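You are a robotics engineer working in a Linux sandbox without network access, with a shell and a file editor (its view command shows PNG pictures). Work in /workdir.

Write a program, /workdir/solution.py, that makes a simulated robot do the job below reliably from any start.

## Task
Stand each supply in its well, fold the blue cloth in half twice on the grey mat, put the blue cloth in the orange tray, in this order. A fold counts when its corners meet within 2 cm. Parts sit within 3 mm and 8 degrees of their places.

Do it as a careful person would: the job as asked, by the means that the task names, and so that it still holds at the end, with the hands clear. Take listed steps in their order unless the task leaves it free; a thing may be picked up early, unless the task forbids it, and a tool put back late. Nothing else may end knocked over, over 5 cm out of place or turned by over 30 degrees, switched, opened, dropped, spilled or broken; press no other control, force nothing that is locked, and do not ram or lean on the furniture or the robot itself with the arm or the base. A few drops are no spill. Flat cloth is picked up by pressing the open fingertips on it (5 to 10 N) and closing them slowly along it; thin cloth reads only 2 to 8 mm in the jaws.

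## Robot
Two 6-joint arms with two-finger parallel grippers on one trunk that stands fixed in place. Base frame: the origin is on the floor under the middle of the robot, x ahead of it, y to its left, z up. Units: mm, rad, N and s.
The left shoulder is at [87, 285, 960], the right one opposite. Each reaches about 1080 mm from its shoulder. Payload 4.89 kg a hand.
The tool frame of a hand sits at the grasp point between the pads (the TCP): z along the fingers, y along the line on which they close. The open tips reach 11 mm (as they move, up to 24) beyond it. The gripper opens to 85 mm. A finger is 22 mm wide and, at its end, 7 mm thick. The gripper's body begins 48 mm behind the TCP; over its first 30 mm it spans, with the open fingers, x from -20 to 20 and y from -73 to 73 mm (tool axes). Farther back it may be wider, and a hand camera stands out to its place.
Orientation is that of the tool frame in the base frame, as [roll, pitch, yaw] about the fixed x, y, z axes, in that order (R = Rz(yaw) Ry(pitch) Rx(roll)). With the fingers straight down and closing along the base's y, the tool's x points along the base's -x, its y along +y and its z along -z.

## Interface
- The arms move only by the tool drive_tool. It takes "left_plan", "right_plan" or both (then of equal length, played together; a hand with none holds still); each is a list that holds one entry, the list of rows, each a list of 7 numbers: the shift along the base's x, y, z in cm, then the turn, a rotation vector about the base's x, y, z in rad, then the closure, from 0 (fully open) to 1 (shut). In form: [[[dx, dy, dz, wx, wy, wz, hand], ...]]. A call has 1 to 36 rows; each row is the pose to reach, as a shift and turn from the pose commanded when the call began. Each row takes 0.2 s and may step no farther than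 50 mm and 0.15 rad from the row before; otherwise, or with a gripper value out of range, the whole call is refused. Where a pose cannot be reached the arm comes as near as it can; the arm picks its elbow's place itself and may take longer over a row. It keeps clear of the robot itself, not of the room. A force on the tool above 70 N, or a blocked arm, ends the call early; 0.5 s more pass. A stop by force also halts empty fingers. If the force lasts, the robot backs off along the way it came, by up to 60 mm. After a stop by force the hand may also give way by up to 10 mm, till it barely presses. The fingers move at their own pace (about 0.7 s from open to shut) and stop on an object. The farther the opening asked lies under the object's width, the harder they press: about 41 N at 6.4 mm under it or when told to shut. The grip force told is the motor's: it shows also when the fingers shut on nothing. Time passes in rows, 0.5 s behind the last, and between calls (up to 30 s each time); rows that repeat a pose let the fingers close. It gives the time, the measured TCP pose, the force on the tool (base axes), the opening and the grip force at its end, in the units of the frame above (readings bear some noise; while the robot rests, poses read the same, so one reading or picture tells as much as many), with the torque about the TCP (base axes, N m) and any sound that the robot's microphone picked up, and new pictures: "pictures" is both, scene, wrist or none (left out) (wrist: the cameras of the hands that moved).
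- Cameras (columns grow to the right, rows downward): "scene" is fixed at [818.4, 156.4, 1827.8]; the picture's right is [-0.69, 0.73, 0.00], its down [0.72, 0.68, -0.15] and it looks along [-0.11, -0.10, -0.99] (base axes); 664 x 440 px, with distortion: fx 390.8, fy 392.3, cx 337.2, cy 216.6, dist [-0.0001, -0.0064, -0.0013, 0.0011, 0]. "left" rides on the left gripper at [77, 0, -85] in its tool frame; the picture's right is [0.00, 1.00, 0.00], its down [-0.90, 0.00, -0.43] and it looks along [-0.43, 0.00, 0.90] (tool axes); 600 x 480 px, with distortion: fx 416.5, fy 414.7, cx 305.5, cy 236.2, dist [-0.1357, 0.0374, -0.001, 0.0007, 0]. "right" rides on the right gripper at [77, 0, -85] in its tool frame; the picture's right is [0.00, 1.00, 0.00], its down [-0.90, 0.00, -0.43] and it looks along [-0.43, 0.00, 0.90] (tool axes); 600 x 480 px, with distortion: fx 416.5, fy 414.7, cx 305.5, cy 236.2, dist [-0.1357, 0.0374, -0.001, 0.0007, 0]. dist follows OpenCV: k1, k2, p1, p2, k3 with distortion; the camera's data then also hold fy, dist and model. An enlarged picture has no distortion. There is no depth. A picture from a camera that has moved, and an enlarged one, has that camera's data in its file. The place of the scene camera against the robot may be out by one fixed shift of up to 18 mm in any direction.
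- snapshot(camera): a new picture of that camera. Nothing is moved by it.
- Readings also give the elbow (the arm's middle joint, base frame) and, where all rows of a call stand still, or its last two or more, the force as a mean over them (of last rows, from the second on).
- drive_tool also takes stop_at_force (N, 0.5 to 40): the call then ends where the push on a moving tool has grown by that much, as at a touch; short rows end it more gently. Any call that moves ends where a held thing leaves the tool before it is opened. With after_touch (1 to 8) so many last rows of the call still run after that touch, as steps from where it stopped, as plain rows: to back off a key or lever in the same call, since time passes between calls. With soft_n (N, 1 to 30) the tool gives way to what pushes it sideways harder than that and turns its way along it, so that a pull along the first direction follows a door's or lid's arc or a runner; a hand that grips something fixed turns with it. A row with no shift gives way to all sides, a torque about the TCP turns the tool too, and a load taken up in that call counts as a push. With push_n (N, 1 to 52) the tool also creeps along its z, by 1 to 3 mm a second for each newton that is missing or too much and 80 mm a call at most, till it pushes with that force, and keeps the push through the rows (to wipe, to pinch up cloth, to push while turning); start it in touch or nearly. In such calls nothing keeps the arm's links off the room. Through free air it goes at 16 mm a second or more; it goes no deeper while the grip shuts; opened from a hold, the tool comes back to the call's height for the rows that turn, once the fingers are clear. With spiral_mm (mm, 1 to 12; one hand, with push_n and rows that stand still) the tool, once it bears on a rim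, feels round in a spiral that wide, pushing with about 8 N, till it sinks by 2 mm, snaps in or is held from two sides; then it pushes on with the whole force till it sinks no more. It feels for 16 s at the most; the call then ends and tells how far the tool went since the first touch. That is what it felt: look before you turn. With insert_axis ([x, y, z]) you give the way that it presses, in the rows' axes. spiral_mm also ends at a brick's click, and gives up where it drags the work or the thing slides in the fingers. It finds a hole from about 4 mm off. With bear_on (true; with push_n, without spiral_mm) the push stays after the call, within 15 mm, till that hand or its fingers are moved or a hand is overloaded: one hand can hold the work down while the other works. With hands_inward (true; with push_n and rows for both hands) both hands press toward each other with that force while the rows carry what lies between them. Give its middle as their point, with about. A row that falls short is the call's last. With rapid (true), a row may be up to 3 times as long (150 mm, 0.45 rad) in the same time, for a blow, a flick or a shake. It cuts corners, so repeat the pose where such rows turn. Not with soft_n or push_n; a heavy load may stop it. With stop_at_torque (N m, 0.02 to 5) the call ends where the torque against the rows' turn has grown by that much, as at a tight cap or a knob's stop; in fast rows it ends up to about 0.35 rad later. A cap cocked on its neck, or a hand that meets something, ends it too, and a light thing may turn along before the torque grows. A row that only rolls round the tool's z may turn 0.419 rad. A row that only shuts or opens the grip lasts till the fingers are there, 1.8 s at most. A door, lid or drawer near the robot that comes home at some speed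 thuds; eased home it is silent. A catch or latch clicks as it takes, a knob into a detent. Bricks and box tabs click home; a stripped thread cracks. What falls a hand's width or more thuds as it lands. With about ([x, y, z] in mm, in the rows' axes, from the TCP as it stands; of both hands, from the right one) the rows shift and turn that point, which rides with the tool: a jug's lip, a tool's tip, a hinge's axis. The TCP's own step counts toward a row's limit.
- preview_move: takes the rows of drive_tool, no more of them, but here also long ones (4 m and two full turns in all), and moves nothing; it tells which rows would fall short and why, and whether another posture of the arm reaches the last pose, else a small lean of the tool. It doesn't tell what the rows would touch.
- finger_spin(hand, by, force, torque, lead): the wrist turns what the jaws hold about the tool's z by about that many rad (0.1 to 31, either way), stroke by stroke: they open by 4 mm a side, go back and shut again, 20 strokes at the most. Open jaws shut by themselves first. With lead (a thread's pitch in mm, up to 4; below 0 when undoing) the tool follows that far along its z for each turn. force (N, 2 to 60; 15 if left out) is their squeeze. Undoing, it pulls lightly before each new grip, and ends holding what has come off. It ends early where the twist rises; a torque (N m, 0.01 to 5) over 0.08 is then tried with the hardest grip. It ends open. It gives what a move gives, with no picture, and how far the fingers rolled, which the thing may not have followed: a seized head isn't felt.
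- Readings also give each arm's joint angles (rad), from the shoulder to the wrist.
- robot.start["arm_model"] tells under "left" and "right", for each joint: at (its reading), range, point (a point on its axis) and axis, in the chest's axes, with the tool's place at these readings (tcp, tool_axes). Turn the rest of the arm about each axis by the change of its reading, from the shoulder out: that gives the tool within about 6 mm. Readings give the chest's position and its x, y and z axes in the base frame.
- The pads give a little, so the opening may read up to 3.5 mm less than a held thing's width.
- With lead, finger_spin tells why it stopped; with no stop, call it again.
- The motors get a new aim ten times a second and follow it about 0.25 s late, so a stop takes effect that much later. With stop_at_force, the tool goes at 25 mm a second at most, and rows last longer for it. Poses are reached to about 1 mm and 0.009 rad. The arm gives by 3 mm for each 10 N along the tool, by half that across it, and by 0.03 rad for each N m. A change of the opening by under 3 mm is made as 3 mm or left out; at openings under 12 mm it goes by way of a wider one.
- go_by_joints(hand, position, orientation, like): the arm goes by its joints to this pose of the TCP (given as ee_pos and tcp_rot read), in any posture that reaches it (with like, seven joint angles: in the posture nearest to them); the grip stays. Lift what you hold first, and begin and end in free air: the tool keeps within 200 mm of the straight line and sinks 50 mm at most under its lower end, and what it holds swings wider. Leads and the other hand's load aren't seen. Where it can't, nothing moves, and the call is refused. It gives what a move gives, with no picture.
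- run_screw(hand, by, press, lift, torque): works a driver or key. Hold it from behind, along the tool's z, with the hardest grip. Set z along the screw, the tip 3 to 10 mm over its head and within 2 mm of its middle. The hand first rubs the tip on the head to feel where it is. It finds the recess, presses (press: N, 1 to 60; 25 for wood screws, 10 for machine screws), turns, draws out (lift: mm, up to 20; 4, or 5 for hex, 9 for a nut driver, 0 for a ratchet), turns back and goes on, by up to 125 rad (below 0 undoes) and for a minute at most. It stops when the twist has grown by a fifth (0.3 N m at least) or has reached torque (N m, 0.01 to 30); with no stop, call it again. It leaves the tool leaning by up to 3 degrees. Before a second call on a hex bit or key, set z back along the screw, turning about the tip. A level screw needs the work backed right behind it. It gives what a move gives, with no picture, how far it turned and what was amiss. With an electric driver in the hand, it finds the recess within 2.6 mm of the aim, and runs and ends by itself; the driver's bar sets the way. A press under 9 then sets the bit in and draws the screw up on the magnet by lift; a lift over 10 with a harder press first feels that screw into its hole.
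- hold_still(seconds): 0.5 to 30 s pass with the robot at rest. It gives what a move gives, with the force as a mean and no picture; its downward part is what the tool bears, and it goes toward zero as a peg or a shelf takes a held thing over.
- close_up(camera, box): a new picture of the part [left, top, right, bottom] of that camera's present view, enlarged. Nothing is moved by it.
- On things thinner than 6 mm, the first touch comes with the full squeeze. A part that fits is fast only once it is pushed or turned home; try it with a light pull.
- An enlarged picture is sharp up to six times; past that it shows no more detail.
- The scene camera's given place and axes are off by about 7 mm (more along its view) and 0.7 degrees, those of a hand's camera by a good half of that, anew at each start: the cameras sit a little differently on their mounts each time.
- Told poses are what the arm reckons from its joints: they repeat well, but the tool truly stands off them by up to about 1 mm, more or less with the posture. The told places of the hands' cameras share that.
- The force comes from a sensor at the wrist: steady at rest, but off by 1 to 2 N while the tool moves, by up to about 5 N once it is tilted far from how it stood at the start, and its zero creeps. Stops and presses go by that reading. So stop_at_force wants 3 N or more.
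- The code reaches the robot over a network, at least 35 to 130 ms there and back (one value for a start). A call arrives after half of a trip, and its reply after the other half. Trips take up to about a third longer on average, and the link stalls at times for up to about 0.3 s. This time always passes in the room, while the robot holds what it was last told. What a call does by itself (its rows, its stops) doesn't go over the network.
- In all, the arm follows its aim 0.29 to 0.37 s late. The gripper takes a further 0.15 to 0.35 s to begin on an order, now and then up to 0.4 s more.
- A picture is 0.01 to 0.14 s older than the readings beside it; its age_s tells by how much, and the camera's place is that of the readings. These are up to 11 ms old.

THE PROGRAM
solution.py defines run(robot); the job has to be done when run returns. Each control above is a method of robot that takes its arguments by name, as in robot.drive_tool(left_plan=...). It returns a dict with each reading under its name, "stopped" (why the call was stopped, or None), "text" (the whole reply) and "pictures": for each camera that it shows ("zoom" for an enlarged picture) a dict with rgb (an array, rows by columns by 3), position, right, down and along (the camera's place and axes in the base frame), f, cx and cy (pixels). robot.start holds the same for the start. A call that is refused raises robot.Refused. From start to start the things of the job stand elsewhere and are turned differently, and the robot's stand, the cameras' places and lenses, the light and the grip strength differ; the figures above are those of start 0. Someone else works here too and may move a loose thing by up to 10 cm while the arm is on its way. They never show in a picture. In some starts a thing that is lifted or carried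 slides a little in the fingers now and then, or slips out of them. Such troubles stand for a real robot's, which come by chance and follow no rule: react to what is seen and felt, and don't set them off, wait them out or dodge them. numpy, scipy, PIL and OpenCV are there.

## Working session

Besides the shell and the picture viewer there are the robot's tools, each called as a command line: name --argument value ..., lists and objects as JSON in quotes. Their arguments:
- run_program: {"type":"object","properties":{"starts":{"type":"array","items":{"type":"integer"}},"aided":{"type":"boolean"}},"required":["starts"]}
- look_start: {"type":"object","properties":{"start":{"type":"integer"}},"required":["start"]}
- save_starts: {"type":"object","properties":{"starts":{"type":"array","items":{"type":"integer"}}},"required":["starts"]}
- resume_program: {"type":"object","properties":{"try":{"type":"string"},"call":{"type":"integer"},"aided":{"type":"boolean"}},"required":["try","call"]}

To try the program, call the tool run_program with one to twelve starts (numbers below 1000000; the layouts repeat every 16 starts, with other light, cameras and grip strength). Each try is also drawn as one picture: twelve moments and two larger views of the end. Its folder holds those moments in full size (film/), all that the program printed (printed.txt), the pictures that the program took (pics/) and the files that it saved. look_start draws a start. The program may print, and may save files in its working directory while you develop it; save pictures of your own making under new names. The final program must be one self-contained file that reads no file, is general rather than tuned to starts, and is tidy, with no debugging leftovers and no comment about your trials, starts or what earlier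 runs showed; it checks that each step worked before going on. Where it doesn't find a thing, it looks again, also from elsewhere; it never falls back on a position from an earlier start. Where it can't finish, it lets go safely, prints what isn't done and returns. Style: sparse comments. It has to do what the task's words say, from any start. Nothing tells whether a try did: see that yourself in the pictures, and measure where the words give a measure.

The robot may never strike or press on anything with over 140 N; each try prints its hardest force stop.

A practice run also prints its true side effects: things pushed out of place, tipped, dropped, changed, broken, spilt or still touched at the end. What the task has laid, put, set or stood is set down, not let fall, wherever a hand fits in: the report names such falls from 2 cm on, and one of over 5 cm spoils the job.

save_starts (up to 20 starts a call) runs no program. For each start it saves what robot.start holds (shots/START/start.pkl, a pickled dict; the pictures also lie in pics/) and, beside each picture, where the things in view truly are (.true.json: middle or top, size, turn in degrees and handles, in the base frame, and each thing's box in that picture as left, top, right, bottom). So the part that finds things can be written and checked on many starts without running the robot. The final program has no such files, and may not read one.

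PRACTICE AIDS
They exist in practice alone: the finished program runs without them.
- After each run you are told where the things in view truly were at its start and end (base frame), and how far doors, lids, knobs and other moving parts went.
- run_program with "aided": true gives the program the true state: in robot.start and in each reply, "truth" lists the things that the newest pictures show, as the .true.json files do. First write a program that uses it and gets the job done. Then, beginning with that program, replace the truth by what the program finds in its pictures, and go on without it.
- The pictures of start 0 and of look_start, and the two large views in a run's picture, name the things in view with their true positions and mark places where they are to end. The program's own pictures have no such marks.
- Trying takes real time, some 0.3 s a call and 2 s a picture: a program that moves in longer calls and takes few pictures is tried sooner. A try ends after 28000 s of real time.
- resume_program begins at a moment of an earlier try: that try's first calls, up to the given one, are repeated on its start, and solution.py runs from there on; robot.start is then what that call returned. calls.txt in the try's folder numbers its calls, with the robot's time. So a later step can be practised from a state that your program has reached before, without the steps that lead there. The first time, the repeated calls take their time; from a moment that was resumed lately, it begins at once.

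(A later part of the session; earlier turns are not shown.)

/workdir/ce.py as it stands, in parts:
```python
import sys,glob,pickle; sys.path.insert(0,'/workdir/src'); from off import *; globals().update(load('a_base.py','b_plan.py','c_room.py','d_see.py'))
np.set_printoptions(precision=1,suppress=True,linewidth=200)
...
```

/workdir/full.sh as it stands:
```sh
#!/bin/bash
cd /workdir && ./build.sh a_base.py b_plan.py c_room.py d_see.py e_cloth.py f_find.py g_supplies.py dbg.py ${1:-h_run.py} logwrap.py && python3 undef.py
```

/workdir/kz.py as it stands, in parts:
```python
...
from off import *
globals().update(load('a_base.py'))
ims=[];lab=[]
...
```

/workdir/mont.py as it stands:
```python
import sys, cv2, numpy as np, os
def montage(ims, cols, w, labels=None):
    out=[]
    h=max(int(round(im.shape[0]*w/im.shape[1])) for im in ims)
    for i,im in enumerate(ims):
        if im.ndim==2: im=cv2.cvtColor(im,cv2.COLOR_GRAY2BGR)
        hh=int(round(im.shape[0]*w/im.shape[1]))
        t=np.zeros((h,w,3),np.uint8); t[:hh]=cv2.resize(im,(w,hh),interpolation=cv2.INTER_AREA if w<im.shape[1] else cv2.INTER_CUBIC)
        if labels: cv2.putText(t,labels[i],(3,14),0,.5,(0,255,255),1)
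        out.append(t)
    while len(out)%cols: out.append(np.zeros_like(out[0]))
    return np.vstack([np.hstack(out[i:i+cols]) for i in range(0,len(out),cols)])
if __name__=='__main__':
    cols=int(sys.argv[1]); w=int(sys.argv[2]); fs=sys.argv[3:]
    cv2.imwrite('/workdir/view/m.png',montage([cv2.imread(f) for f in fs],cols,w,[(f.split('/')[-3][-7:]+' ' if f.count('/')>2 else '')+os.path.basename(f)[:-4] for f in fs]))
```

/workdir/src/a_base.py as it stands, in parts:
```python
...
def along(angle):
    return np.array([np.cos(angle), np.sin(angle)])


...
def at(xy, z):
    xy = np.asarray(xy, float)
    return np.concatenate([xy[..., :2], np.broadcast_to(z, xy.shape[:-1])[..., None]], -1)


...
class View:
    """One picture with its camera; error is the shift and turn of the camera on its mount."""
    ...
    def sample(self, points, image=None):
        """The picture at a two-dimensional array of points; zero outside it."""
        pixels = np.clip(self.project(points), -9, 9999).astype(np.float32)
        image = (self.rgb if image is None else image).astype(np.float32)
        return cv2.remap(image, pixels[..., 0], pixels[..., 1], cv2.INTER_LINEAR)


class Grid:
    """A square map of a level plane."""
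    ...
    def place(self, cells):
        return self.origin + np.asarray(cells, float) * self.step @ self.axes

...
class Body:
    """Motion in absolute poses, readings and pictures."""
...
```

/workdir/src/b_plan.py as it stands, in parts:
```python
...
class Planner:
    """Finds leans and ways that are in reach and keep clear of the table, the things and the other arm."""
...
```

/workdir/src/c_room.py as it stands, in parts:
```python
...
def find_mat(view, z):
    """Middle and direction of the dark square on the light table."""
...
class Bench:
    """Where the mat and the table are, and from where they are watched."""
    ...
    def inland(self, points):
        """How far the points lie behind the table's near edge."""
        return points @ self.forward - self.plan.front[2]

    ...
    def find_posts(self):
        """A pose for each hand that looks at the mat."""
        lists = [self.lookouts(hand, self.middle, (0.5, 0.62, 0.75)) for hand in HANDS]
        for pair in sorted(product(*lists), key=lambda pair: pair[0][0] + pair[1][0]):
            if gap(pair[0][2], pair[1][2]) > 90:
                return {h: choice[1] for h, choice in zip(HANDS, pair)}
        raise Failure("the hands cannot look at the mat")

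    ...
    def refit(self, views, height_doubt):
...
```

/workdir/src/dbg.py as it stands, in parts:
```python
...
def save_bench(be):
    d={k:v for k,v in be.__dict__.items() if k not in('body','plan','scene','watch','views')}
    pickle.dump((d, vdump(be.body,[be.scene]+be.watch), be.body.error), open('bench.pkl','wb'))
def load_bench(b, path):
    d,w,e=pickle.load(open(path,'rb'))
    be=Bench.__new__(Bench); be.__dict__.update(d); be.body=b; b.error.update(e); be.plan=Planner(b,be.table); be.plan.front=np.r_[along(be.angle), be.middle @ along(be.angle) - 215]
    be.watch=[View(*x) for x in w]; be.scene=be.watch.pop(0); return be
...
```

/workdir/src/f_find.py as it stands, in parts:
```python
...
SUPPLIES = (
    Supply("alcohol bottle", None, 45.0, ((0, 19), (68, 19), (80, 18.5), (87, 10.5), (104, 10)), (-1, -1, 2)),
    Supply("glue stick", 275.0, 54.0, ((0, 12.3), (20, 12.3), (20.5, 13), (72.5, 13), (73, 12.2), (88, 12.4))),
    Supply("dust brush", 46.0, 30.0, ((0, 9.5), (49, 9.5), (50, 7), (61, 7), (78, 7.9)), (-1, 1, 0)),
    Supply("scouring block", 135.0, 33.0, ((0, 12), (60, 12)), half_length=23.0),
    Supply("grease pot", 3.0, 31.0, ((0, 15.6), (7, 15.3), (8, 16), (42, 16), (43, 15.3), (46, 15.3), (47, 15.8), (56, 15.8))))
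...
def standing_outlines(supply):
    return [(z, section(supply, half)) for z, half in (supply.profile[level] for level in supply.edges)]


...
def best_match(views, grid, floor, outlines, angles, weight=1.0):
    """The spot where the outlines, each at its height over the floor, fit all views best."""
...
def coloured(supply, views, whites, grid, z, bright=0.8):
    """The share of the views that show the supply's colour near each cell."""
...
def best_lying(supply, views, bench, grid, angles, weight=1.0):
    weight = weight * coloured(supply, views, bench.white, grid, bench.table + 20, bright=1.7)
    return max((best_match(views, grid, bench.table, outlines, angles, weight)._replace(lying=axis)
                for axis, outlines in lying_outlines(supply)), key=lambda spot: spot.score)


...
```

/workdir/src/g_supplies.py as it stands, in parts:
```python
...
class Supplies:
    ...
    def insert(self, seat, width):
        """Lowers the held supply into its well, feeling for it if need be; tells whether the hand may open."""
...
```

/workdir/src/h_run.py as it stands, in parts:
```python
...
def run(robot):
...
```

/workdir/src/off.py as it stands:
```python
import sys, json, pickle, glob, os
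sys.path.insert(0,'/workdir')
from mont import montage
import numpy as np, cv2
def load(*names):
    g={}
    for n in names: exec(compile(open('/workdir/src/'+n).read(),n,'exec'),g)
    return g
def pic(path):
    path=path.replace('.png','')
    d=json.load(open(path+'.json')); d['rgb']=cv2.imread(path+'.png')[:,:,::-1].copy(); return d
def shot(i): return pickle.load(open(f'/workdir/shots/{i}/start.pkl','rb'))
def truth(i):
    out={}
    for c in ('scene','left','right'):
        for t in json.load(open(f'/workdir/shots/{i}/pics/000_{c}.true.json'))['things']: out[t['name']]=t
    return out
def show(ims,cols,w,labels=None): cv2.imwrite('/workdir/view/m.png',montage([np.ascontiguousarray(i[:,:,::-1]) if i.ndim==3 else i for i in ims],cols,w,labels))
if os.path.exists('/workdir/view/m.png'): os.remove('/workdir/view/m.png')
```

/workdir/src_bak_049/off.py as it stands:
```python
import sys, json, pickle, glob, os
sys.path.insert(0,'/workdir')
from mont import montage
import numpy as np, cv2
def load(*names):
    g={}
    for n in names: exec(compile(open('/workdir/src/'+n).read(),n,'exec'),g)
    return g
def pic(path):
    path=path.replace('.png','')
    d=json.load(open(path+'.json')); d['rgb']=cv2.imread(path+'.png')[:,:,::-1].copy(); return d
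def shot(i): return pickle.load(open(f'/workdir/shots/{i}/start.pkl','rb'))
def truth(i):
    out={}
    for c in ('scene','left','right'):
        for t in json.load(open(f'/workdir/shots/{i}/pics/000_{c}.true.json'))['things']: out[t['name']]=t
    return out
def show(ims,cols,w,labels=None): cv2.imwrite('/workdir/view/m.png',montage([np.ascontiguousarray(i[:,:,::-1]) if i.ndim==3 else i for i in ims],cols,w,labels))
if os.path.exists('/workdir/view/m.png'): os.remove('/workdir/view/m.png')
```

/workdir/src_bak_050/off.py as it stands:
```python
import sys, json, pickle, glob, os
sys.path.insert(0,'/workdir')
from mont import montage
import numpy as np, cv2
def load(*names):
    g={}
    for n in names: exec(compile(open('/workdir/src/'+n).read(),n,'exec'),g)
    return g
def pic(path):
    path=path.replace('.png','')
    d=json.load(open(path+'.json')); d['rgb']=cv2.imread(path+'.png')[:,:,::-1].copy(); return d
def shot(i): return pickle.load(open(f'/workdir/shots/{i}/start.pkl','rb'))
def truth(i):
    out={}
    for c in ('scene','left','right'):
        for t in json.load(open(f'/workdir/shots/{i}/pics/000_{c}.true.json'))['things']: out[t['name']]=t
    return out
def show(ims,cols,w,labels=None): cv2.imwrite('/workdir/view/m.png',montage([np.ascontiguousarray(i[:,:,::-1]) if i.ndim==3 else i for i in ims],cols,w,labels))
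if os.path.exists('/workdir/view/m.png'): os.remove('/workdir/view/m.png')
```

run_program --starts '[112,113,114,115,212,228,244,117,118,119,120,121]'

```text
start 112: the program ran to its end; ended at 590 s after 252 calls; force stops 0; side effects: none; picture: runs/051_start112/film.png
truly, at the start (base frame, mm): glue stick middle [796.0, 233.0, 784.0], turned -140.0 degrees; small alcohol bottle middle [713.0, 355.0, 792.0], turned -173.0 degrees; grease pot middle [834.0, 333.0, 768.0], turned -11.0 degrees; dust brush middle [747.0, 413.0, 779.0], turned -75.0 degrees; scouring block middle [739.0, 298.0, 770.0], turned -80.0 degrees; blue cloth middle [824.0, -6.0, 763.0], its own corners [[841.0, 119.0, 757.0], [834.0, 20.0, 743.0], [895.0, -69.0, 765.0], [726.0, 4.0, 743.0]], 31% lying open; grey mat top [865.0, 0.0, 742.0], turned -90.0 degrees; care tray top [850.0, -320.0, 744.0], turned -90.0 degrees; orange tray middle [850.0, -320.0, 751.0], turned -90.0 degrees
truly, at the end (base frame, mm): glue stick middle [910.0, 434.0, 792.0], turned -140.0 degrees; small alcohol bottle middle [909.0, 388.0, 800.0], turned -113.0 degrees; grease pot middle [909.0, 334.0, 776.0], turned -11.0 degrees; dust brush middle [910.0, 288.0, 787.0], turned -150.0 degrees; scouring block middle [910.0, 242.0, 778.0], turned -90.0 degrees; blue cloth middle [848.0, -322.0, 748.0], its own corners [[791.0, -259.0, 751.0], [794.0, -258.0, 745.0], [793.0, -259.0, 746.0], [792.0, -256.0, 748.0]], 27% lying open; grey mat top [865.0, 0.0, 742.0], turned -90.0 degrees; care tray top [850.0, -320.0, 744.0], turned -90.0 degrees
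Done: the supplies stand in their wells and the cloth lies folded in the tray.

start 113: the program ran to its end; ended at 725 s after 313 calls; force stops 0; side effects: none; picture: runs/051_start113/film.png
truly, at the start (base frame, mm): glue stick middle [794.0, 115.0, 784.0], turned 122.0 degrees; small alcohol bottle middle [672.0, 215.0, 792.0], turned 138.0 degrees; grease pot middle [664.0, 287.0, 768.0], turned -35.0 degrees; dust brush middle [751.0, 188.0, 779.0], turned -66.0 degrees; scouring block middle [697.0, 140.0, 770.0], turned 72.0 degrees; blue cloth middle [818.0, -71.0, 761.0], its own corners [[837.0, 34.0, 743.0], [848.0, -62.0, 743.0], [885.0, -140.0, 743.0], [724.0, -72.0, 743.0]], 30% lying open; grey mat top [815.0, -100.0, 742.0], turned -90.0 degrees; care tray top [800.0, -420.0, 744.0], turned -90.0 degrees
truly, at the end (base frame, mm): glue stick middle [860.0, 334.0, 792.0], turned 122.0 degrees; small alcohol bottle middle [859.0, 287.0, 800.0], turned 79.0 degrees; grease pot middle [860.0, 234.0, 776.0], turned -5.0 degrees; dust brush middle [860.0, 188.0, 787.0], turned -126.0 degrees; scouring block middle [858.0, 142.0, 778.0], turned 90.0 degrees; blue cloth middle [804.0, -419.0, 748.0], its own corners [[739.0, -475.0, 747.0], [751.0, -478.0, 757.0], [748.0, -483.0, 746.0], [747.0, -480.0, 747.0]], 28% lying open; grey mat top [815.0, -100.0, 742.0], turned -90.0 degrees; care tray top [800.0, -420.0, 744.0], turned -90.0 degrees; orange tray middle [800.0, -420.0, 751.0], turned -90.0 degrees
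Done: the supplies stand in their wells and the cloth lies folded in the tray.

start 114: the program ran to its end; ended at 690 s after 288 calls; force stops 0; side effects: none; picture: runs/051_start114/film.png
truly, at the start (base frame, mm): glue stick middle [742.0, 267.0, 784.0], turned -133.0 degrees; small alcohol bottle middle [747.0, 171.0, 792.0], turned 13.0 degrees; grease pot middle [691.0, 213.0, 768.0], turned 10.0 degrees; dust brush middle [749.0, 341.0, 779.0], turned -82.0 degrees; scouring block middle [667.0, 461.0, 770.0], turned -125.0 degrees; blue cloth middle [765.0, -79.0, 760.0], its own corners [[751.0, 22.0, 743.0], [792.0, -55.0, 743.0], [854.0, -129.0, 743.0], [676.0, -105.0, 743.0]], 30% lying open; grey mat top [815.0, -50.0, 742.0], turned -90.0 degrees; care tray top [800.0, -370.0, 744.0], turned -90.0 degrees; orange tray middle [800.0, -370.0, 751.0], turned -90.0 degrees
truly, at the end (base frame, mm): glue stick middle [859.0, 384.0, 792.0], turned 153.0 degrees; small alcohol bottle middle [860.0, 337.0, 800.0], turned 12.0 degrees; grease pot middle [859.0, 284.0, 776.0], turned -50.0 degrees; dust brush middle [860.0, 237.0, 787.0], turned -52.0 degrees; scouring block middle [858.0, 192.0, 778.0], turned -90.0 degrees; blue cloth middle [798.0, -371.0, 748.0], its own corners [[737.0, -309.0, 747.0], [736.0, -309.0, 745.0], [748.0, -309.0, 755.0], [736.0, -317.0, 748.0]], 27% lying open; grey mat top [815.0, -50.0, 742.0], turned -90.0 degrees; care tray top [800.0, -370.0, 744.0], turned -90.0 degrees; orange tray middle [800.0, -370.0, 751.0], turned -90.0 degrees
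Done: the supplies stand in their wells and the cloth lies folded in the tray.

start 115: the program ran to its end; ended at 583 s after 275 calls; force stops 0; side effects: none; picture: runs/051_start115/film.png
truly, at the start (base frame, mm): glue stick middle [828.0, 563.0, 784.0], turned 91.0 degrees; small alcohol bottle middle [681.0, 275.0, 792.0], turned -94.0 degrees; grease pot middle [685.0, 467.0, 768.0], turned -75.0 degrees; dust brush middle [654.0, 393.0, 779.0], turned -100.0 degrees; scouring block middle [707.0, 333.0, 770.0], turned 101.0 degrees; blue cloth middle [755.0, 26.0, 760.0], its own corners [[741.0, 140.0, 744.0], [780.0, 48.0, 743.0], [845.0, -38.0, 743.0], [661.0, 13.0, 743.0]], 30% lying open; grey mat top [815.0, 50.0, 742.0], turned -90.0 degrees; care tray top [800.0, -270.0, 744.0], turned -90.0 degrees
truly, at the end (base frame, mm): glue stick middle [860.0, 485.0, 792.0], turned 91.0 degrees; small alcohol bottle middle [859.0, 436.0, 800.0], turned -139.0 degrees; grease pot middle [860.0, 385.0, 776.0], turned -90.0 degrees; dust brush middle [859.0, 337.0, 787.0], turned -175.0 degrees; scouring block middle [858.0, 291.0, 778.0], turned 90.0 degrees; blue cloth middle [797.0, -276.0, 748.0], its own corners [[738.0, -217.0, 746.0], [744.0, -208.0, 747.0], [739.0, -215.0, 752.0], [737.0, -221.0, 745.0]], 27% lying open; grey mat top [815.0, 50.0, 742.0], turned -90.0 degrees; care tray top [800.0, -270.0, 744.0], turned -90.0 degrees
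Done: the supplies stand in their wells and the cloth lies folded in the tray.

start 212: the program ran to its end; ended at 891 s after 363 calls; force stops 0; side effects: none; picture: runs/051_start212/film.png
truly, at the start (base frame, mm): glue stick middle [947.0, -231.0, 784.0], turned -8.0 degrees; small alcohol bottle middle [741.0, -318.0, 792.0], turned -26.0 degrees; grease pot middle [693.0, -275.0, 768.0], turned 82.0 degrees; dust brush middle [826.0, -261.0, 779.0], turned -168.0 degrees; scouring block middle [874.0, -82.0, 770.0], turned -144.0 degrees; blue cloth middle [601.0, -594.0, 759.0], its own corners [[692.0, -513.0, 743.0], [635.0, -599.0, 743.0], [606.0, -702.0, 746.0], [533.0, -524.0, 743.0]], 33% lying open; grey mat top [576.0, -576.0, 742.0], turned -135.0 degrees; care tray top [339.0, -792.0, 744.0], turned -135.0 degrees; orange tray middle [339.0, -792.0, 751.0], turned -135.0 degrees
truly, at the end (base frame, mm): glue stick middle [915.0, -300.0, 792.0], turned 23.0 degrees; small alcohol bottle middle [882.0, -334.0, 800.0], turned -26.0 degrees; grease pot middle [844.0, -370.0, 776.0], turned 0.0 degrees; dust brush middle [812.0, -404.0, 787.0], turned -171.0 degrees; scouring block middle [779.0, -436.0, 778.0], turned -135.0 degrees; blue cloth middle [345.0, -785.0, 749.0], its own corners [[341.0, -703.0, 750.0], [341.0, -700.0, 748.0], [347.0, -703.0, 747.0], [350.0, -702.0, 745.0]], 27% lying open; grey mat top [576.0, -576.0, 742.0], turned -135.0 degrees; care tray top [339.0, -792.0, 744.0], turned -135.0 degrees
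Done: the supplies stand in their wells and the cloth lies folded in the tray.

start 228: the program ran to its end; ended at 2880 s after 989 calls; force stops 0; side effects: none; picture: runs/051_start228/film.png
truly, at the start (base frame, mm): glue stick middle [947.0, -231.0, 784.0], turned -8.0 degrees; small alcohol bottle middle [741.0, -318.0, 792.0], turned -26.0 degrees; grease pot middle [693.0, -275.0, 768.0], turned 82.0 degrees; dust brush middle [826.0, -261.0, 779.0], turned -168.0 degrees; scouring block middle [874.0, -82.0, 770.0], turned -144.0 degrees; blue cloth middle [601.0, -594.0, 759.0], its own corners [[692.0, -513.0, 743.0], [635.0, -599.0, 743.0], [606.0, -702.0, 746.0], [533.0, -524.0, 743.0]], 33% lying open; grey mat top [576.0, -576.0, 742.0], turned -135.0 degrees; care tray top [339.0, -792.0, 744.0], turned -135.0 degrees; orange tray middle [339.0, -792.0, 751.0], turned -135.0 degrees
truly, at the end (base frame, mm): glue stick middle [915.0, -300.0, 792.0], turned 22.0 degrees; small alcohol bottle middle [882.0, -334.0, 800.0], turned -26.0 degrees; grease pot middle [845.0, -370.0, 776.0], turned 112.0 degrees; dust brush middle [812.0, -404.0, 787.0], turned -168.0 degrees; scouring block middle [779.0, -436.0, 778.0], turned -135.0 degrees; blue cloth middle [332.0, -792.0, 749.0], its own corners [[335.0, -708.0, 745.0], [331.0, -711.0, 747.0], [343.0, -708.0, 746.0], [330.0, -711.0, 753.0]], 26% lying open; grey mat top [576.0, -576.0, 742.0], turned -135.0 degrees; care tray top [339.0, -792.0, 744.0], turned -135.0 degrees
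Done: the supplies stand in their wells and the cloth lies folded in the tray.

start 244: the program ran to its end; ended at 688 s after 294 calls; force stops 1, the hardest at 86 N; side effects: care cloth on the floor; picture: runs/051_start244/film.png
truly, at the start (base frame, mm): glue stick middle [947.0, -231.0, 784.0], turned -8.0 degrees; small alcohol bottle middle [741.0, -318.0, 792.0], turned -26.0 degrees; grease pot middle [693.0, -275.0, 768.0], turned 82.0 degrees; dust brush middle [826.0, -261.0, 779.0], turned -168.0 degrees; scouring block middle [874.0, -82.0, 770.0], turned -144.0 degrees; blue cloth middle [601.0, -594.0, 759.0], its own corners [[692.0, -513.0, 743.0], [635.0, -599.0, 743.0], [606.0, -702.0, 746.0], [533.0, -524.0, 743.0]], 33% lying open; grey mat top [576.0, -576.0, 742.0], turned -135.0 degrees; care tray top [339.0, -792.0, 744.0], turned -135.0 degrees; orange tray middle [339.0, -792.0, 751.0], turned -135.0 degrees
truly, at the end (base frame, mm): glue stick middle [915.0, -301.0, 792.0], turned -113.0 degrees; small alcohol bottle middle [881.0, -334.0, 800.0], turned -26.0 degrees; grease pot middle [844.0, -370.0, 776.0], turned 113.0 degrees; dust brush middle [811.0, -404.0, 787.0], turned -170.0 degrees; scouring block middle [779.0, -435.0, 778.0], turned -135.0 degrees; blue cloth middle [396.0, -416.0, 11.0], its own corners [[278.0, -345.0, 1.0], [315.0, -554.0, 1.0], [422.0, -403.0, 8.0], [519.0, -312.0, 12.0]], 53% lying open; grey mat top [576.0, -576.0, 742.0], turned -135.0 degrees; care tray top [339.0, -792.0, 744.0], turned -135.0 degrees
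Not done: folding the cloth twice, putting the cloth in the tray (the cloth was not found).

start 117: the program ran to its end; ended at 651 s after 288 calls; force stops 0; side effects: none; picture: runs/051_start117/film.png
truly, at the start (base frame, mm): glue stick middle [771.0, 306.0, 784.0], turned 52.0 degrees; small alcohol bottle middle [735.0, 197.0, 793.0], turned -2.0 degrees; grease pot middle [708.0, 483.0, 768.0], turned -30.0 degrees; dust brush middle [827.0, 461.0, 779.0], turned -52.0 degrees; scouring block middle [696.0, 377.0, 770.0], turned 158.0 degrees; blue cloth middle [908.0, -4.0, 760.0], its own corners [[872.0, 100.0, 743.0], [911.0, 12.0, 743.0], [1003.0, -34.0, 743.0], [819.0, -42.0, 743.0]], 31% lying open; grey mat top [865.0, 0.0, 742.0], turned -90.0 degrees; care tray top [850.0, -320.0, 744.0], turned -90.0 degrees
truly, at the end (base frame, mm): glue stick middle [910.0, 434.0, 792.0], turned 47.0 degrees; small alcohol bottle middle [910.0, 387.0, 800.0], turned -48.0 degrees; grease pot middle [910.0, 335.0, 776.0], turned -28.0 degrees; dust brush middle [909.0, 288.0, 787.0], turned -141.0 degrees; scouring block middle [909.0, 241.0, 778.0], turned 90.0 degrees; blue cloth middle [850.0, -316.0, 748.0], its own corners [[790.0, -377.0, 747.0], [788.0, -375.0, 745.0], [791.0, -372.0, 752.0], [794.0, -380.0, 747.0]], 27% lying open; grey mat top [865.0, 0.0, 742.0], turned -90.0 degrees; care tray top [850.0, -320.0, 744.0], turned -90.0 degrees
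Done: the supplies stand in their wells and the cloth lies folded in the tray.

start 118: the program ran to its end; ended at 937 s after 418 calls; force stops 0; side effects: none; picture: runs/051_start118/film.png
truly, at the start (base frame, mm): glue stick middle [797.0, 190.0, 784.0], turned -104.0 degrees; small alcohol bottle middle [690.0, 417.0, 792.0], turned -92.0 degrees; grease pot middle [694.0, 339.0, 768.0], turned -96.0 degrees; dust brush middle [646.0, 245.0, 779.0], turned -93.0 degrees; scouring block middle [785.0, 288.0, 770.0], turned -160.0 degrees; blue cloth middle [774.0, -30.0, 761.0], its own corners [[764.0, 78.0, 743.0], [785.0, -15.0, 743.0], [860.0, -85.0, 743.0], [682.0, -43.0, 743.0]], 30% lying open; grey mat top [815.0, -50.0, 742.0], turned -90.0 degrees; care tray top [800.0, -370.0, 744.0], turned -90.0 degrees
truly, at the end (base frame, mm): glue stick middle [859.0, 384.0, 792.0], turned -103.0 degrees; small alcohol bottle middle [669.0, 458.0, 792.0], turned -99.0 degrees; grease pot middle [860.0, 284.0, 776.0], turned -154.0 degrees; dust brush middle [860.0, 237.0, 787.0], turned -96.0 degrees; scouring block middle [859.0, 192.0, 778.0], turned -90.0 degrees; blue cloth middle [774.0, -30.0, 761.0], its own corners [[764.0, 78.0, 743.0], [785.0, -15.0, 743.0], [860.0, -85.0, 743.0], [682.0, -43.0, 743.0]], 30% lying open; grey mat top [815.0, -50.0, 742.0], turned -90.0 degrees; care tray top [800.0, -370.0, 744.0], turned -90.0 degrees; orange tray middle [800.0, -370.0, 751.0], turned -90.0 degrees
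Not done: standing the supplies in their wells, folding the cloth twice, putting the cloth in the tray (not in a well: alcohol bottle).

start 119: the program ran to its end; ended at 873 s after 348 calls; force stops 0; side effects: none; picture: runs/051_start119/film.png
truly, at the start (base frame, mm): glue stick middle [852.0, 297.0, 784.0], turned 159.0 degrees; small alcohol bottle middle [743.0, 312.0, 792.0], turned 167.0 degrees; grease pot middle [729.0, 189.0, 768.0], turned 4.0 degrees; dust brush middle [691.0, 273.0, 779.0], turned -114.0 degrees; scouring block middle [757.0, 388.0, 770.0], turned 93.0 degrees; blue cloth middle [865.0, -102.0, 759.0], its own corners [[881.0, 14.0, 744.0], [892.0, -81.0, 743.0], [944.0, -158.0, 743.0], [764.0, -114.0, 743.0]], 32% lying open; grey mat top [865.0, -100.0, 742.0], turned -90.0 degrees; care tray top [850.0, -420.0, 744.0], turned -90.0 degrees
truly, at the end (base frame, mm): glue stick middle [910.0, 334.0, 792.0], turned 158.0 degrees; small alcohol bottle middle [908.0, 286.0, 800.0], turned 77.0 degrees; grease pot middle [909.0, 234.0, 776.0], turned 4.0 degrees; dust brush middle [908.0, 187.0, 787.0], turned 171.0 degrees; scouring block middle [910.0, 141.0, 778.0], turned 90.0 degrees; blue cloth middle [853.0, -426.0, 749.0], its own corners [[794.0, -369.0, 746.0], [796.0, -359.0, 746.0], [792.0, -366.0, 750.0], [792.0, -369.0, 745.0]], 27% lying open; grey mat top [865.0, -100.0, 742.0], turned -90.0 degrees; care tray top [850.0, -420.0, 744.0], turned -90.0 degrees
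Done: the supplies stand in their wells and the cloth lies folded in the tray.

start 120: the program ran to its end; ended at 874 s after 347 calls; force stops 0; side effects: none; picture: runs/051_start120/film.png
truly, at the start (base frame, mm): glue stick middle [632.0, 152.0, 784.0], turned -168.0 degrees; small alcohol bottle middle [697.0, 156.0, 792.0], turned -67.0 degrees; grease pot middle [731.0, 68.0, 768.0], turned 19.0 degrees; dust brush middle [758.0, 304.0, 779.0], turned -116.0 degrees; scouring block middle [786.0, 423.0, 770.0], turned -149.0 degrees; blue cloth middle [814.0, -185.0, 757.0], its own corners [[901.0, -93.0, 744.0], [842.0, -170.0, 743.0], [870.0, -285.0, 743.0], [705.0, -166.0, 743.0]], 36% lying open; grey mat top [815.0, -150.0, 742.0], turned -90.0 degrees; care tray top [800.0, -470.0, 744.0], turned -90.0 degrees; orange tray middle [800.0, -470.0, 751.0], turned -90.0 degrees
truly, at the end (base frame, mm): glue stick middle [860.0, 284.0, 792.0], turned 106.0 degrees; small alcohol bottle middle [859.0, 236.0, 800.0], turned -104.0 degrees; grease pot middle [859.0, 184.0, 776.0], turned -51.0 degrees; dust brush middle [858.0, 138.0, 787.0], turned -115.0 degrees; scouring block middle [860.0, 91.0, 778.0], turned -90.0 degrees; blue cloth middle [802.0, -469.0, 748.0], its own corners [[744.0, -407.0, 747.0], [744.0, -408.0, 745.0], [745.0, -410.0, 749.0], [736.0, -412.0, 747.0]], 27% lying open; grey mat top [815.0, -150.0, 742.0], turned -90.0 degrees; care tray top [800.0, -470.0, 744.0], turned -90.0 degrees; orange tray middle [800.0, -470.0, 751.0], turned -90.0 degrees
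Done: the supplies stand in their wells and the cloth lies folded in the tray.

start 121: the program ran to its end; ended at 722 s after 332 calls; force stops 0; side effects: none; picture: runs/051_start121/film.png
truly, at the start (base frame, mm): glue stick middle [741.0, 253.0, 784.0], turned -86.0 degrees; small alcohol bottle middle [781.0, 408.0, 792.0], turned -90.0 degrees; grease pot middle [768.0, 178.0, 768.0], turned -150.0 degrees; dust brush middle [743.0, 302.0, 779.0], turned -102.0 degrees; scouring block middle [701.0, 208.0, 770.0], turned 96.0 degrees; blue cloth middle [823.0, -65.0, 762.0], its own corners [[818.0, 45.0, 744.0], [847.0, -39.0, 743.0], [904.0, -114.0, 743.0], [732.0, -85.0, 743.0]], 30% lying open; grey mat top [865.0, -50.0, 742.0], turned -90.0 degrees; care tray top [850.0, -370.0, 744.0], turned -90.0 degrees
truly, at the end (base frame, mm): glue stick middle [910.0, 384.0, 792.0], turned -40.0 degrees; small alcohol bottle middle [910.0, 337.0, 800.0], turned -90.0 degrees; grease pot middle [909.0, 285.0, 776.0], turned 152.0 degrees; dust brush middle [909.0, 238.0, 787.0], turned -42.0 degrees; scouring block middle [909.0, 191.0, 778.0], turned 90.0 degrees; blue cloth middle [846.0, -366.0, 748.0], its own corners [[791.0, -429.0, 745.0], [791.0, -426.0, 752.0], [790.0, -432.0, 751.0], [790.0, -430.0, 747.0]], 26% lying open; grey mat top [865.0, -50.0, 742.0], turned -90.0 degrees; care tray top [850.0, -370.0, 744.0], turned -90.0 degrees
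Done: the supplies stand in their wells and the cloth lies folded in the tray.
```

```bash
cd /workdir; ls runs/051_start118/pics/*.png | tail -14 | xargs -n1 basename | tr '\n' ' '; tail -14 runs/051_start118/calls.txt | cut -c1-160; python3 mont.py 4 470 $(ls runs/051_start118/pics/*.png | tail -12)
```

```text
417_left.png 418_zoom.png 426_left.png 427_zoom.png 430_left.png 434_left.png 437_right.png 438_zoom.png 446_left.png 447_zoom.png 450_left.png 453_left.png 457_left.png 458_zoom.png 405 914.5 s drive_tool
406 915.4 s drive_tool
407 915.4 s snapshot
408 917.5 s drive_tool
409 918.4 s drive_tool
410 918.5 s snapshot
411 919.1 s close_up
412 922.6 s drive_tool
413 924.1 s drive_tool
414 926.8 s drive_tool
415 929.4 s drive_tool
416 931.1 s drive_tool
417 933.0 s drive_tool
418 937.3 s drive_tool
```

View /workdir/view/m.png

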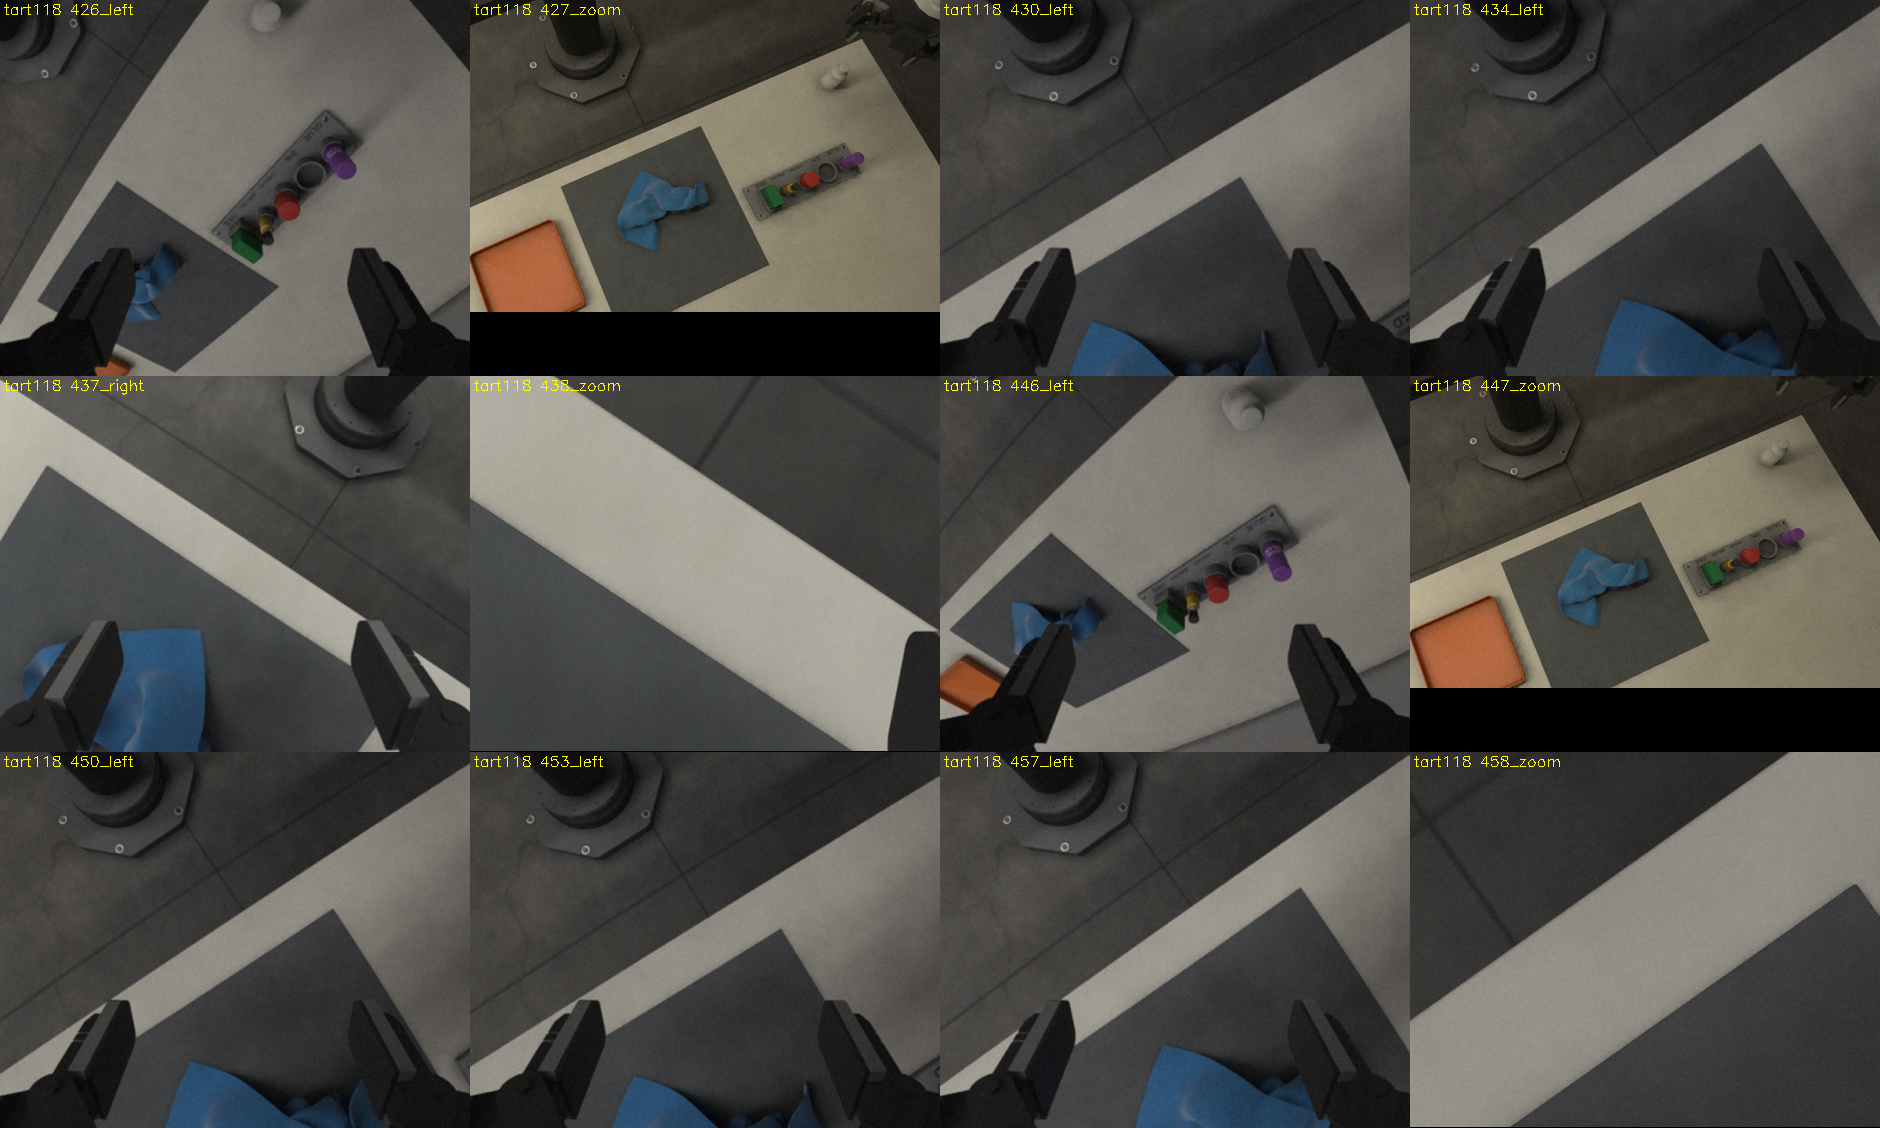

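```bash
cd /workdir && ls runs/051_start118/pics/*.png | xargs -n1 basename | sed 's/.png//' | tr '\n' ' '; cat > rb.py <<'EOF'
import sys,time; sys.path.insert(0,'/workdir/src')
from off import *
G=load('a_base.py','b_plan.py','c_room.py','d_see.py','e_cloth.py','f_find.py','g_supplies.py','dbg.py'); G['keep']=lambda *a:0; globals().update(G)
class R:
    def snapshot(self,**k): return {}
def rebench(run):
    n=int(run.split('start')[1]); fs=sorted(glob.glob(f'/workdir/runs/{run}/pics/*.png'),key=lambda f:int(os.path.basename(f).split('_')[0]))
    r=R(); r.start=shot(n%16); b=Body(r)
    if os.path.exists(f'/workdir/runs/{run}/bench.pkl'):
        be=load_bench(b,f'/workdir/runs/{run}/bench.pkl'); return b,be,fs
    cam=lambda f:f.split('_')[-1][:-4].replace('zoom','scene')
    be=Bench.__new__(Bench); be.body=b; be.plan=Planner(b,740.); be.z=742.
    i=next(i for i,f in enumerate(fs) if f.endswith('zoom.png'))
    be.scene=View(pic(fs[i-3]),'scene'); be.middle,be.angle=find_mat(be.scene,742.); be.posts=be.find_posts()
    views=[View(pic(f),cam(f)) for f in [fs[i],fs[i-2],fs[i-1]]+[f for f in fs[i+1:i+5] if cam(f)!='scene']]
    be.watch=views[1:3]; be.refit(views,0.01)
    os.chdir(f'/workdir/runs/{run}'); save_bench(be); os.chdir('/workdir')
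    return b,be,fs
EOF
cat > /tmp/p.py <<'EOF'
import sys; sys.path.insert(0,'/workdir')
from rb import *
b,be,fs=rebench('051_start118')
grid=Grid(be.place(170,340),290,1.0,be.angle); s=SUPPLIES[0]
for f,g in zip(fs[8:],fs[9:]):
    if f.endswith('left.png') and g.endswith('zoom.png') and pic(g)['position'][2]>1400:
        views=[View(pic(f),'left',b.error['left']),View(pic(g),'scene',b.error['scene'])]
        w=coloured(s,views,be.white,grid,740+62)*(be.inland(grid.points)>0)
        st=best_match(views,grid,740,standing_outlines(s),[0.],w)
        one=[best_match([v],grid,740,standing_outlines(s),[0.],w) for v in views]
        ly=best_lying(s,views,be,grid,np.arange(0,6.28,.12),1.*(be.inland(grid.points)>0))
        print(f[-12:-9],st.point.round(),round(st.score,2),[(o.point.round(),round(o.score,2)) for o in one],'lying',ly.point.round(),round(ly.score,2),flush=True)
EOF
python3 /tmp/p.py | sed 's/array//g' | cut -c1-200
```

```text
000_left 000_right 000_scene 001_scene 003_left 004_right 005_zoom 016_left 021_right 025_right 029_scene 031_left 032_zoom 036_left 039_left 054_left 055_zoom 059_left 062_left 072_left 073_zoom 077_left 078_zoom 091_left 092_zoom 096_left 099_right 103_left 104_zoom 114_left 115_zoom 119_left 122_left 132_left 133_zoom 137_left 140_left 150_left 151_zoom 155_left 158_left 167_left 168_zoom 172_left 173_zoom 184_left 185_zoom 189_left 192_left 195_right 196_zoom 205_left 206_zoom 211_left 214_left 217_right 218_zoom 227_left 228_zoom 232_left 235_left 248_left 249_zoom 252_left 255_left 259_right 260_zoom 268_left 269_zoom 273_left 276_left 279_right 280_zoom 288_left 289_zoom 293_left 296_left 297_zoom 305_left 306_zoom 310_left 313_left 316_right 317_zoom 325_left 326_zoom 330_left 333_left 336_right 337_zoom 345_left 346_zoom 350_left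 353_left 356_right 357_zoom 366_left 367_zoom 371_left 374_left 377_right 378_zoom 386_left 387_zoom 391_left 394_left 397_right 398_zoom 406_left 407_zoom 411_left 414_left 417_left 418_zoom 426_left 427_zoom 430_left 434_left 437_right 438_zoom 446_left 447_zoom 450_left 453_left 457_left 458_zoom [2] mat [815.659 -50.363 741.999   0.007 174.703 179.748] 0.16 {'left': ([-1.318, -4.115, -6.91 ,  0.002, -0.001,  0.005]), 'right': ([-1.16 ,  0.92 ,  2.991, -0.008, -0.01 ,  0.004]), 'scene': ([-17.
[2] table edge 215.0
031 [689. 416.] 0.42 [(([689., 416.]), 0.37), (([687., 414.]), 0.47)] lying [622.  49.] 0.38
054 [689. 416.] 0.43 [(([689., 416.]), 0.39), (([687., 414.]), 0.46)] lying [622.  64.] 0.37
072 [823. 299.] 0.2 [(([818., 381.]), 0.33), (([855., 261.]), 0.34)] lying [758. 422.] 0.47
091 [667. 457.] 0.22 [(([824., 391.]), 0.36), (([855., 261.]), 0.34)] lying [624.  62.] 0.39
114 [666. 457.] 0.29 [(([808., 395.]), 0.37), (([859., 349.]), 0.32)] lying [621.  66.] 0.37
132 [667. 457.] 0.25 [(([761., 330.]), 0.31), (([665., 455.]), 0.34)] lying [626.  93.] 0.38
150 [667. 457.] 0.23 [(([700., 372.]), 0.31), (([665., 455.]), 0.32)] lying [625.  96.] 0.37
167 [664. 450.] 0.26 [(([830., 216.]), 0.29), (([665., 454.]), 0.33)] lying [625.  65.] 0.37
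184 [667. 457.] 0.36 [(([667., 457.]), 0.39), (([665., 455.]), 0.33)] lying [623.  83.] 0.38
205 [635. 516.] 0.29 [(([807., 267.]), 0.31), (([665., 455.]), 0.34)] lying [620.  75.] 0.33
227 [667. 458.] 0.28 [(([958., 553.]), 0.27), (([666., 457.]), 0.34)] lying [619.  76.] 0.31
248 [667. 456.] 0.36 [(([667., 456.]), 0.42), (([665., 455.]), 0.32)] lying [622.  91.] 0.38
268 [667. 456.] 0.37 [(([667., 456.]), 0.43), (([612., 433.]), 0.32)] lying [622.  80.] 0.38
288 [828. 357.] 0.22 [(([827., 214.]), 0.29), (([665., 455.]), 0.28)] lying [624.  69.] 0.39
305 [667. 457.] 0.27 [(([812., 274.]), 0.28), (([665., 455.]), 0.27)] lying [621.  90.] 0.36
325 [667. 457.] 0.24 [(([834., 359.]), 0.25), (([665., 454.]), 0.31)] lying [625.  70.] 0.37
345 [667. 457.] 0.34 [(([667., 457.]), 0.39), (([665., 455.]), 0.3)] lying [623.  89.] 0.38
366 [667. 458.] 0.24 [(([806., 267.]), 0.29), (([666., 457.]), 0.31)] lying [620.  89.] 0.33
386 [667. 458.] 0.26 [(([803., 260.]), 0.31), (([666., 457.]), 0.36)] lying [619.  90.] 0.31
406 [667. 456.] 0.36 [(([667., 456.]), 0.41), (([665., 455.]), 0.31)] lying [622.  86.] 0.38
426 [667. 457.] 0.24 [(([827., 214.]), 0.25), (([665., 455.]), 0.33)] lying [624.  81.] 0.37
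446 [666. 457.] 0.26 [(([812., 274.]), 0.29), (([855., 315.]), 0.26)] lying [621.  49.] 0.36
```

```bash
cd /workdir && ls runs/051_start244/pics/*.png | xargs -n1 basename | sed 's/.png//' | tr '\n' ' '; cat > sz.py <<'EOF'
# sz.py COLS W run [from]: scene close-ups of the cloth looks
import sys; sys.path.insert(0,'/workdir/src')
from off import *
fs=sorted(glob.glob(f'/workdir/runs/{sys.argv[3]}/pics/*.png'),key=lambda f:int(os.path.basename(f).split('_')[0]))
globals().update(load('a_base.py'))
n=int(sys.argv[3].split('start')[1]); m=np.array(truth(n%16)['grey mat'].get('top') or truth(n%16)['grey mat']['centre']); a=-np.pi/4*(n%16==4)
ims=[];lab=[]
for f,g,h in zip(fs,fs[1:],fs[2:]):
    if all(x.endswith('zoom.png') for x in (f,g,h)) and pic(f)['position'][2]>1400 and pic(g)['position'][2]<1400:
        v=View(pic(f),'scene'); gr=Grid(m[:2]-40*along(a),230,0.8,a-np.pi/2); im=v.sample(at(gr.points,744))
        ims.append(np.uint8(np.clip(im*190/np.percentile(im[...,2],90),0,255))[::-1].copy()); lab.append(os.path.basename(f)[:-9])
show(ims,int(sys.argv[1]),int(sys.argv[2]),lab)
EOF
python3 sz.py 5 300 051_start244
```

```text
000_left 000_right 000_scene 001_scene 004_left 005_right 006_zoom 019_right 023_right 028_scene 030_right 031_zoom 035_right 038_right 052_right 053_zoom 058_right 061_right 075_right 076_zoom 080_right 083_right 095_right 096_zoom 100_right 103_right 115_right 116_zoom 120_right 123_right 134_right 135_zoom 137_zoom 138_zoom 139_zoom 150_zoom 151_zoom 152_zoom 166_zoom 167_zoom 168_zoom 177_zoom 178_zoom 179_zoom 188_zoom 189_zoom 190_zoom 198_zoom 199_zoom 200_zoom 210_zoom 211_zoom 212_zoom 221_zoom 222_zoom 223_zoom 231_zoom 232_zoom 233_zoom 242_zoom 243_zoom 244_zoom 252_zoom 253_zoom 254_zoom 263_zoom 264_zoom 265_zoom 273_zoom 274_zoom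 275_zoom 284_zoom 285_zoom 286_zoom 293_zoom 294_zoom 295_zoom 303_zoom 304_zoom 305_zoom 318_zoom 319_zoom 320_zoom 323_zoom 325_zoom 327_zoom 329_zoom 331_zoom 333_zoom 335_zoom 337_zoom 
```

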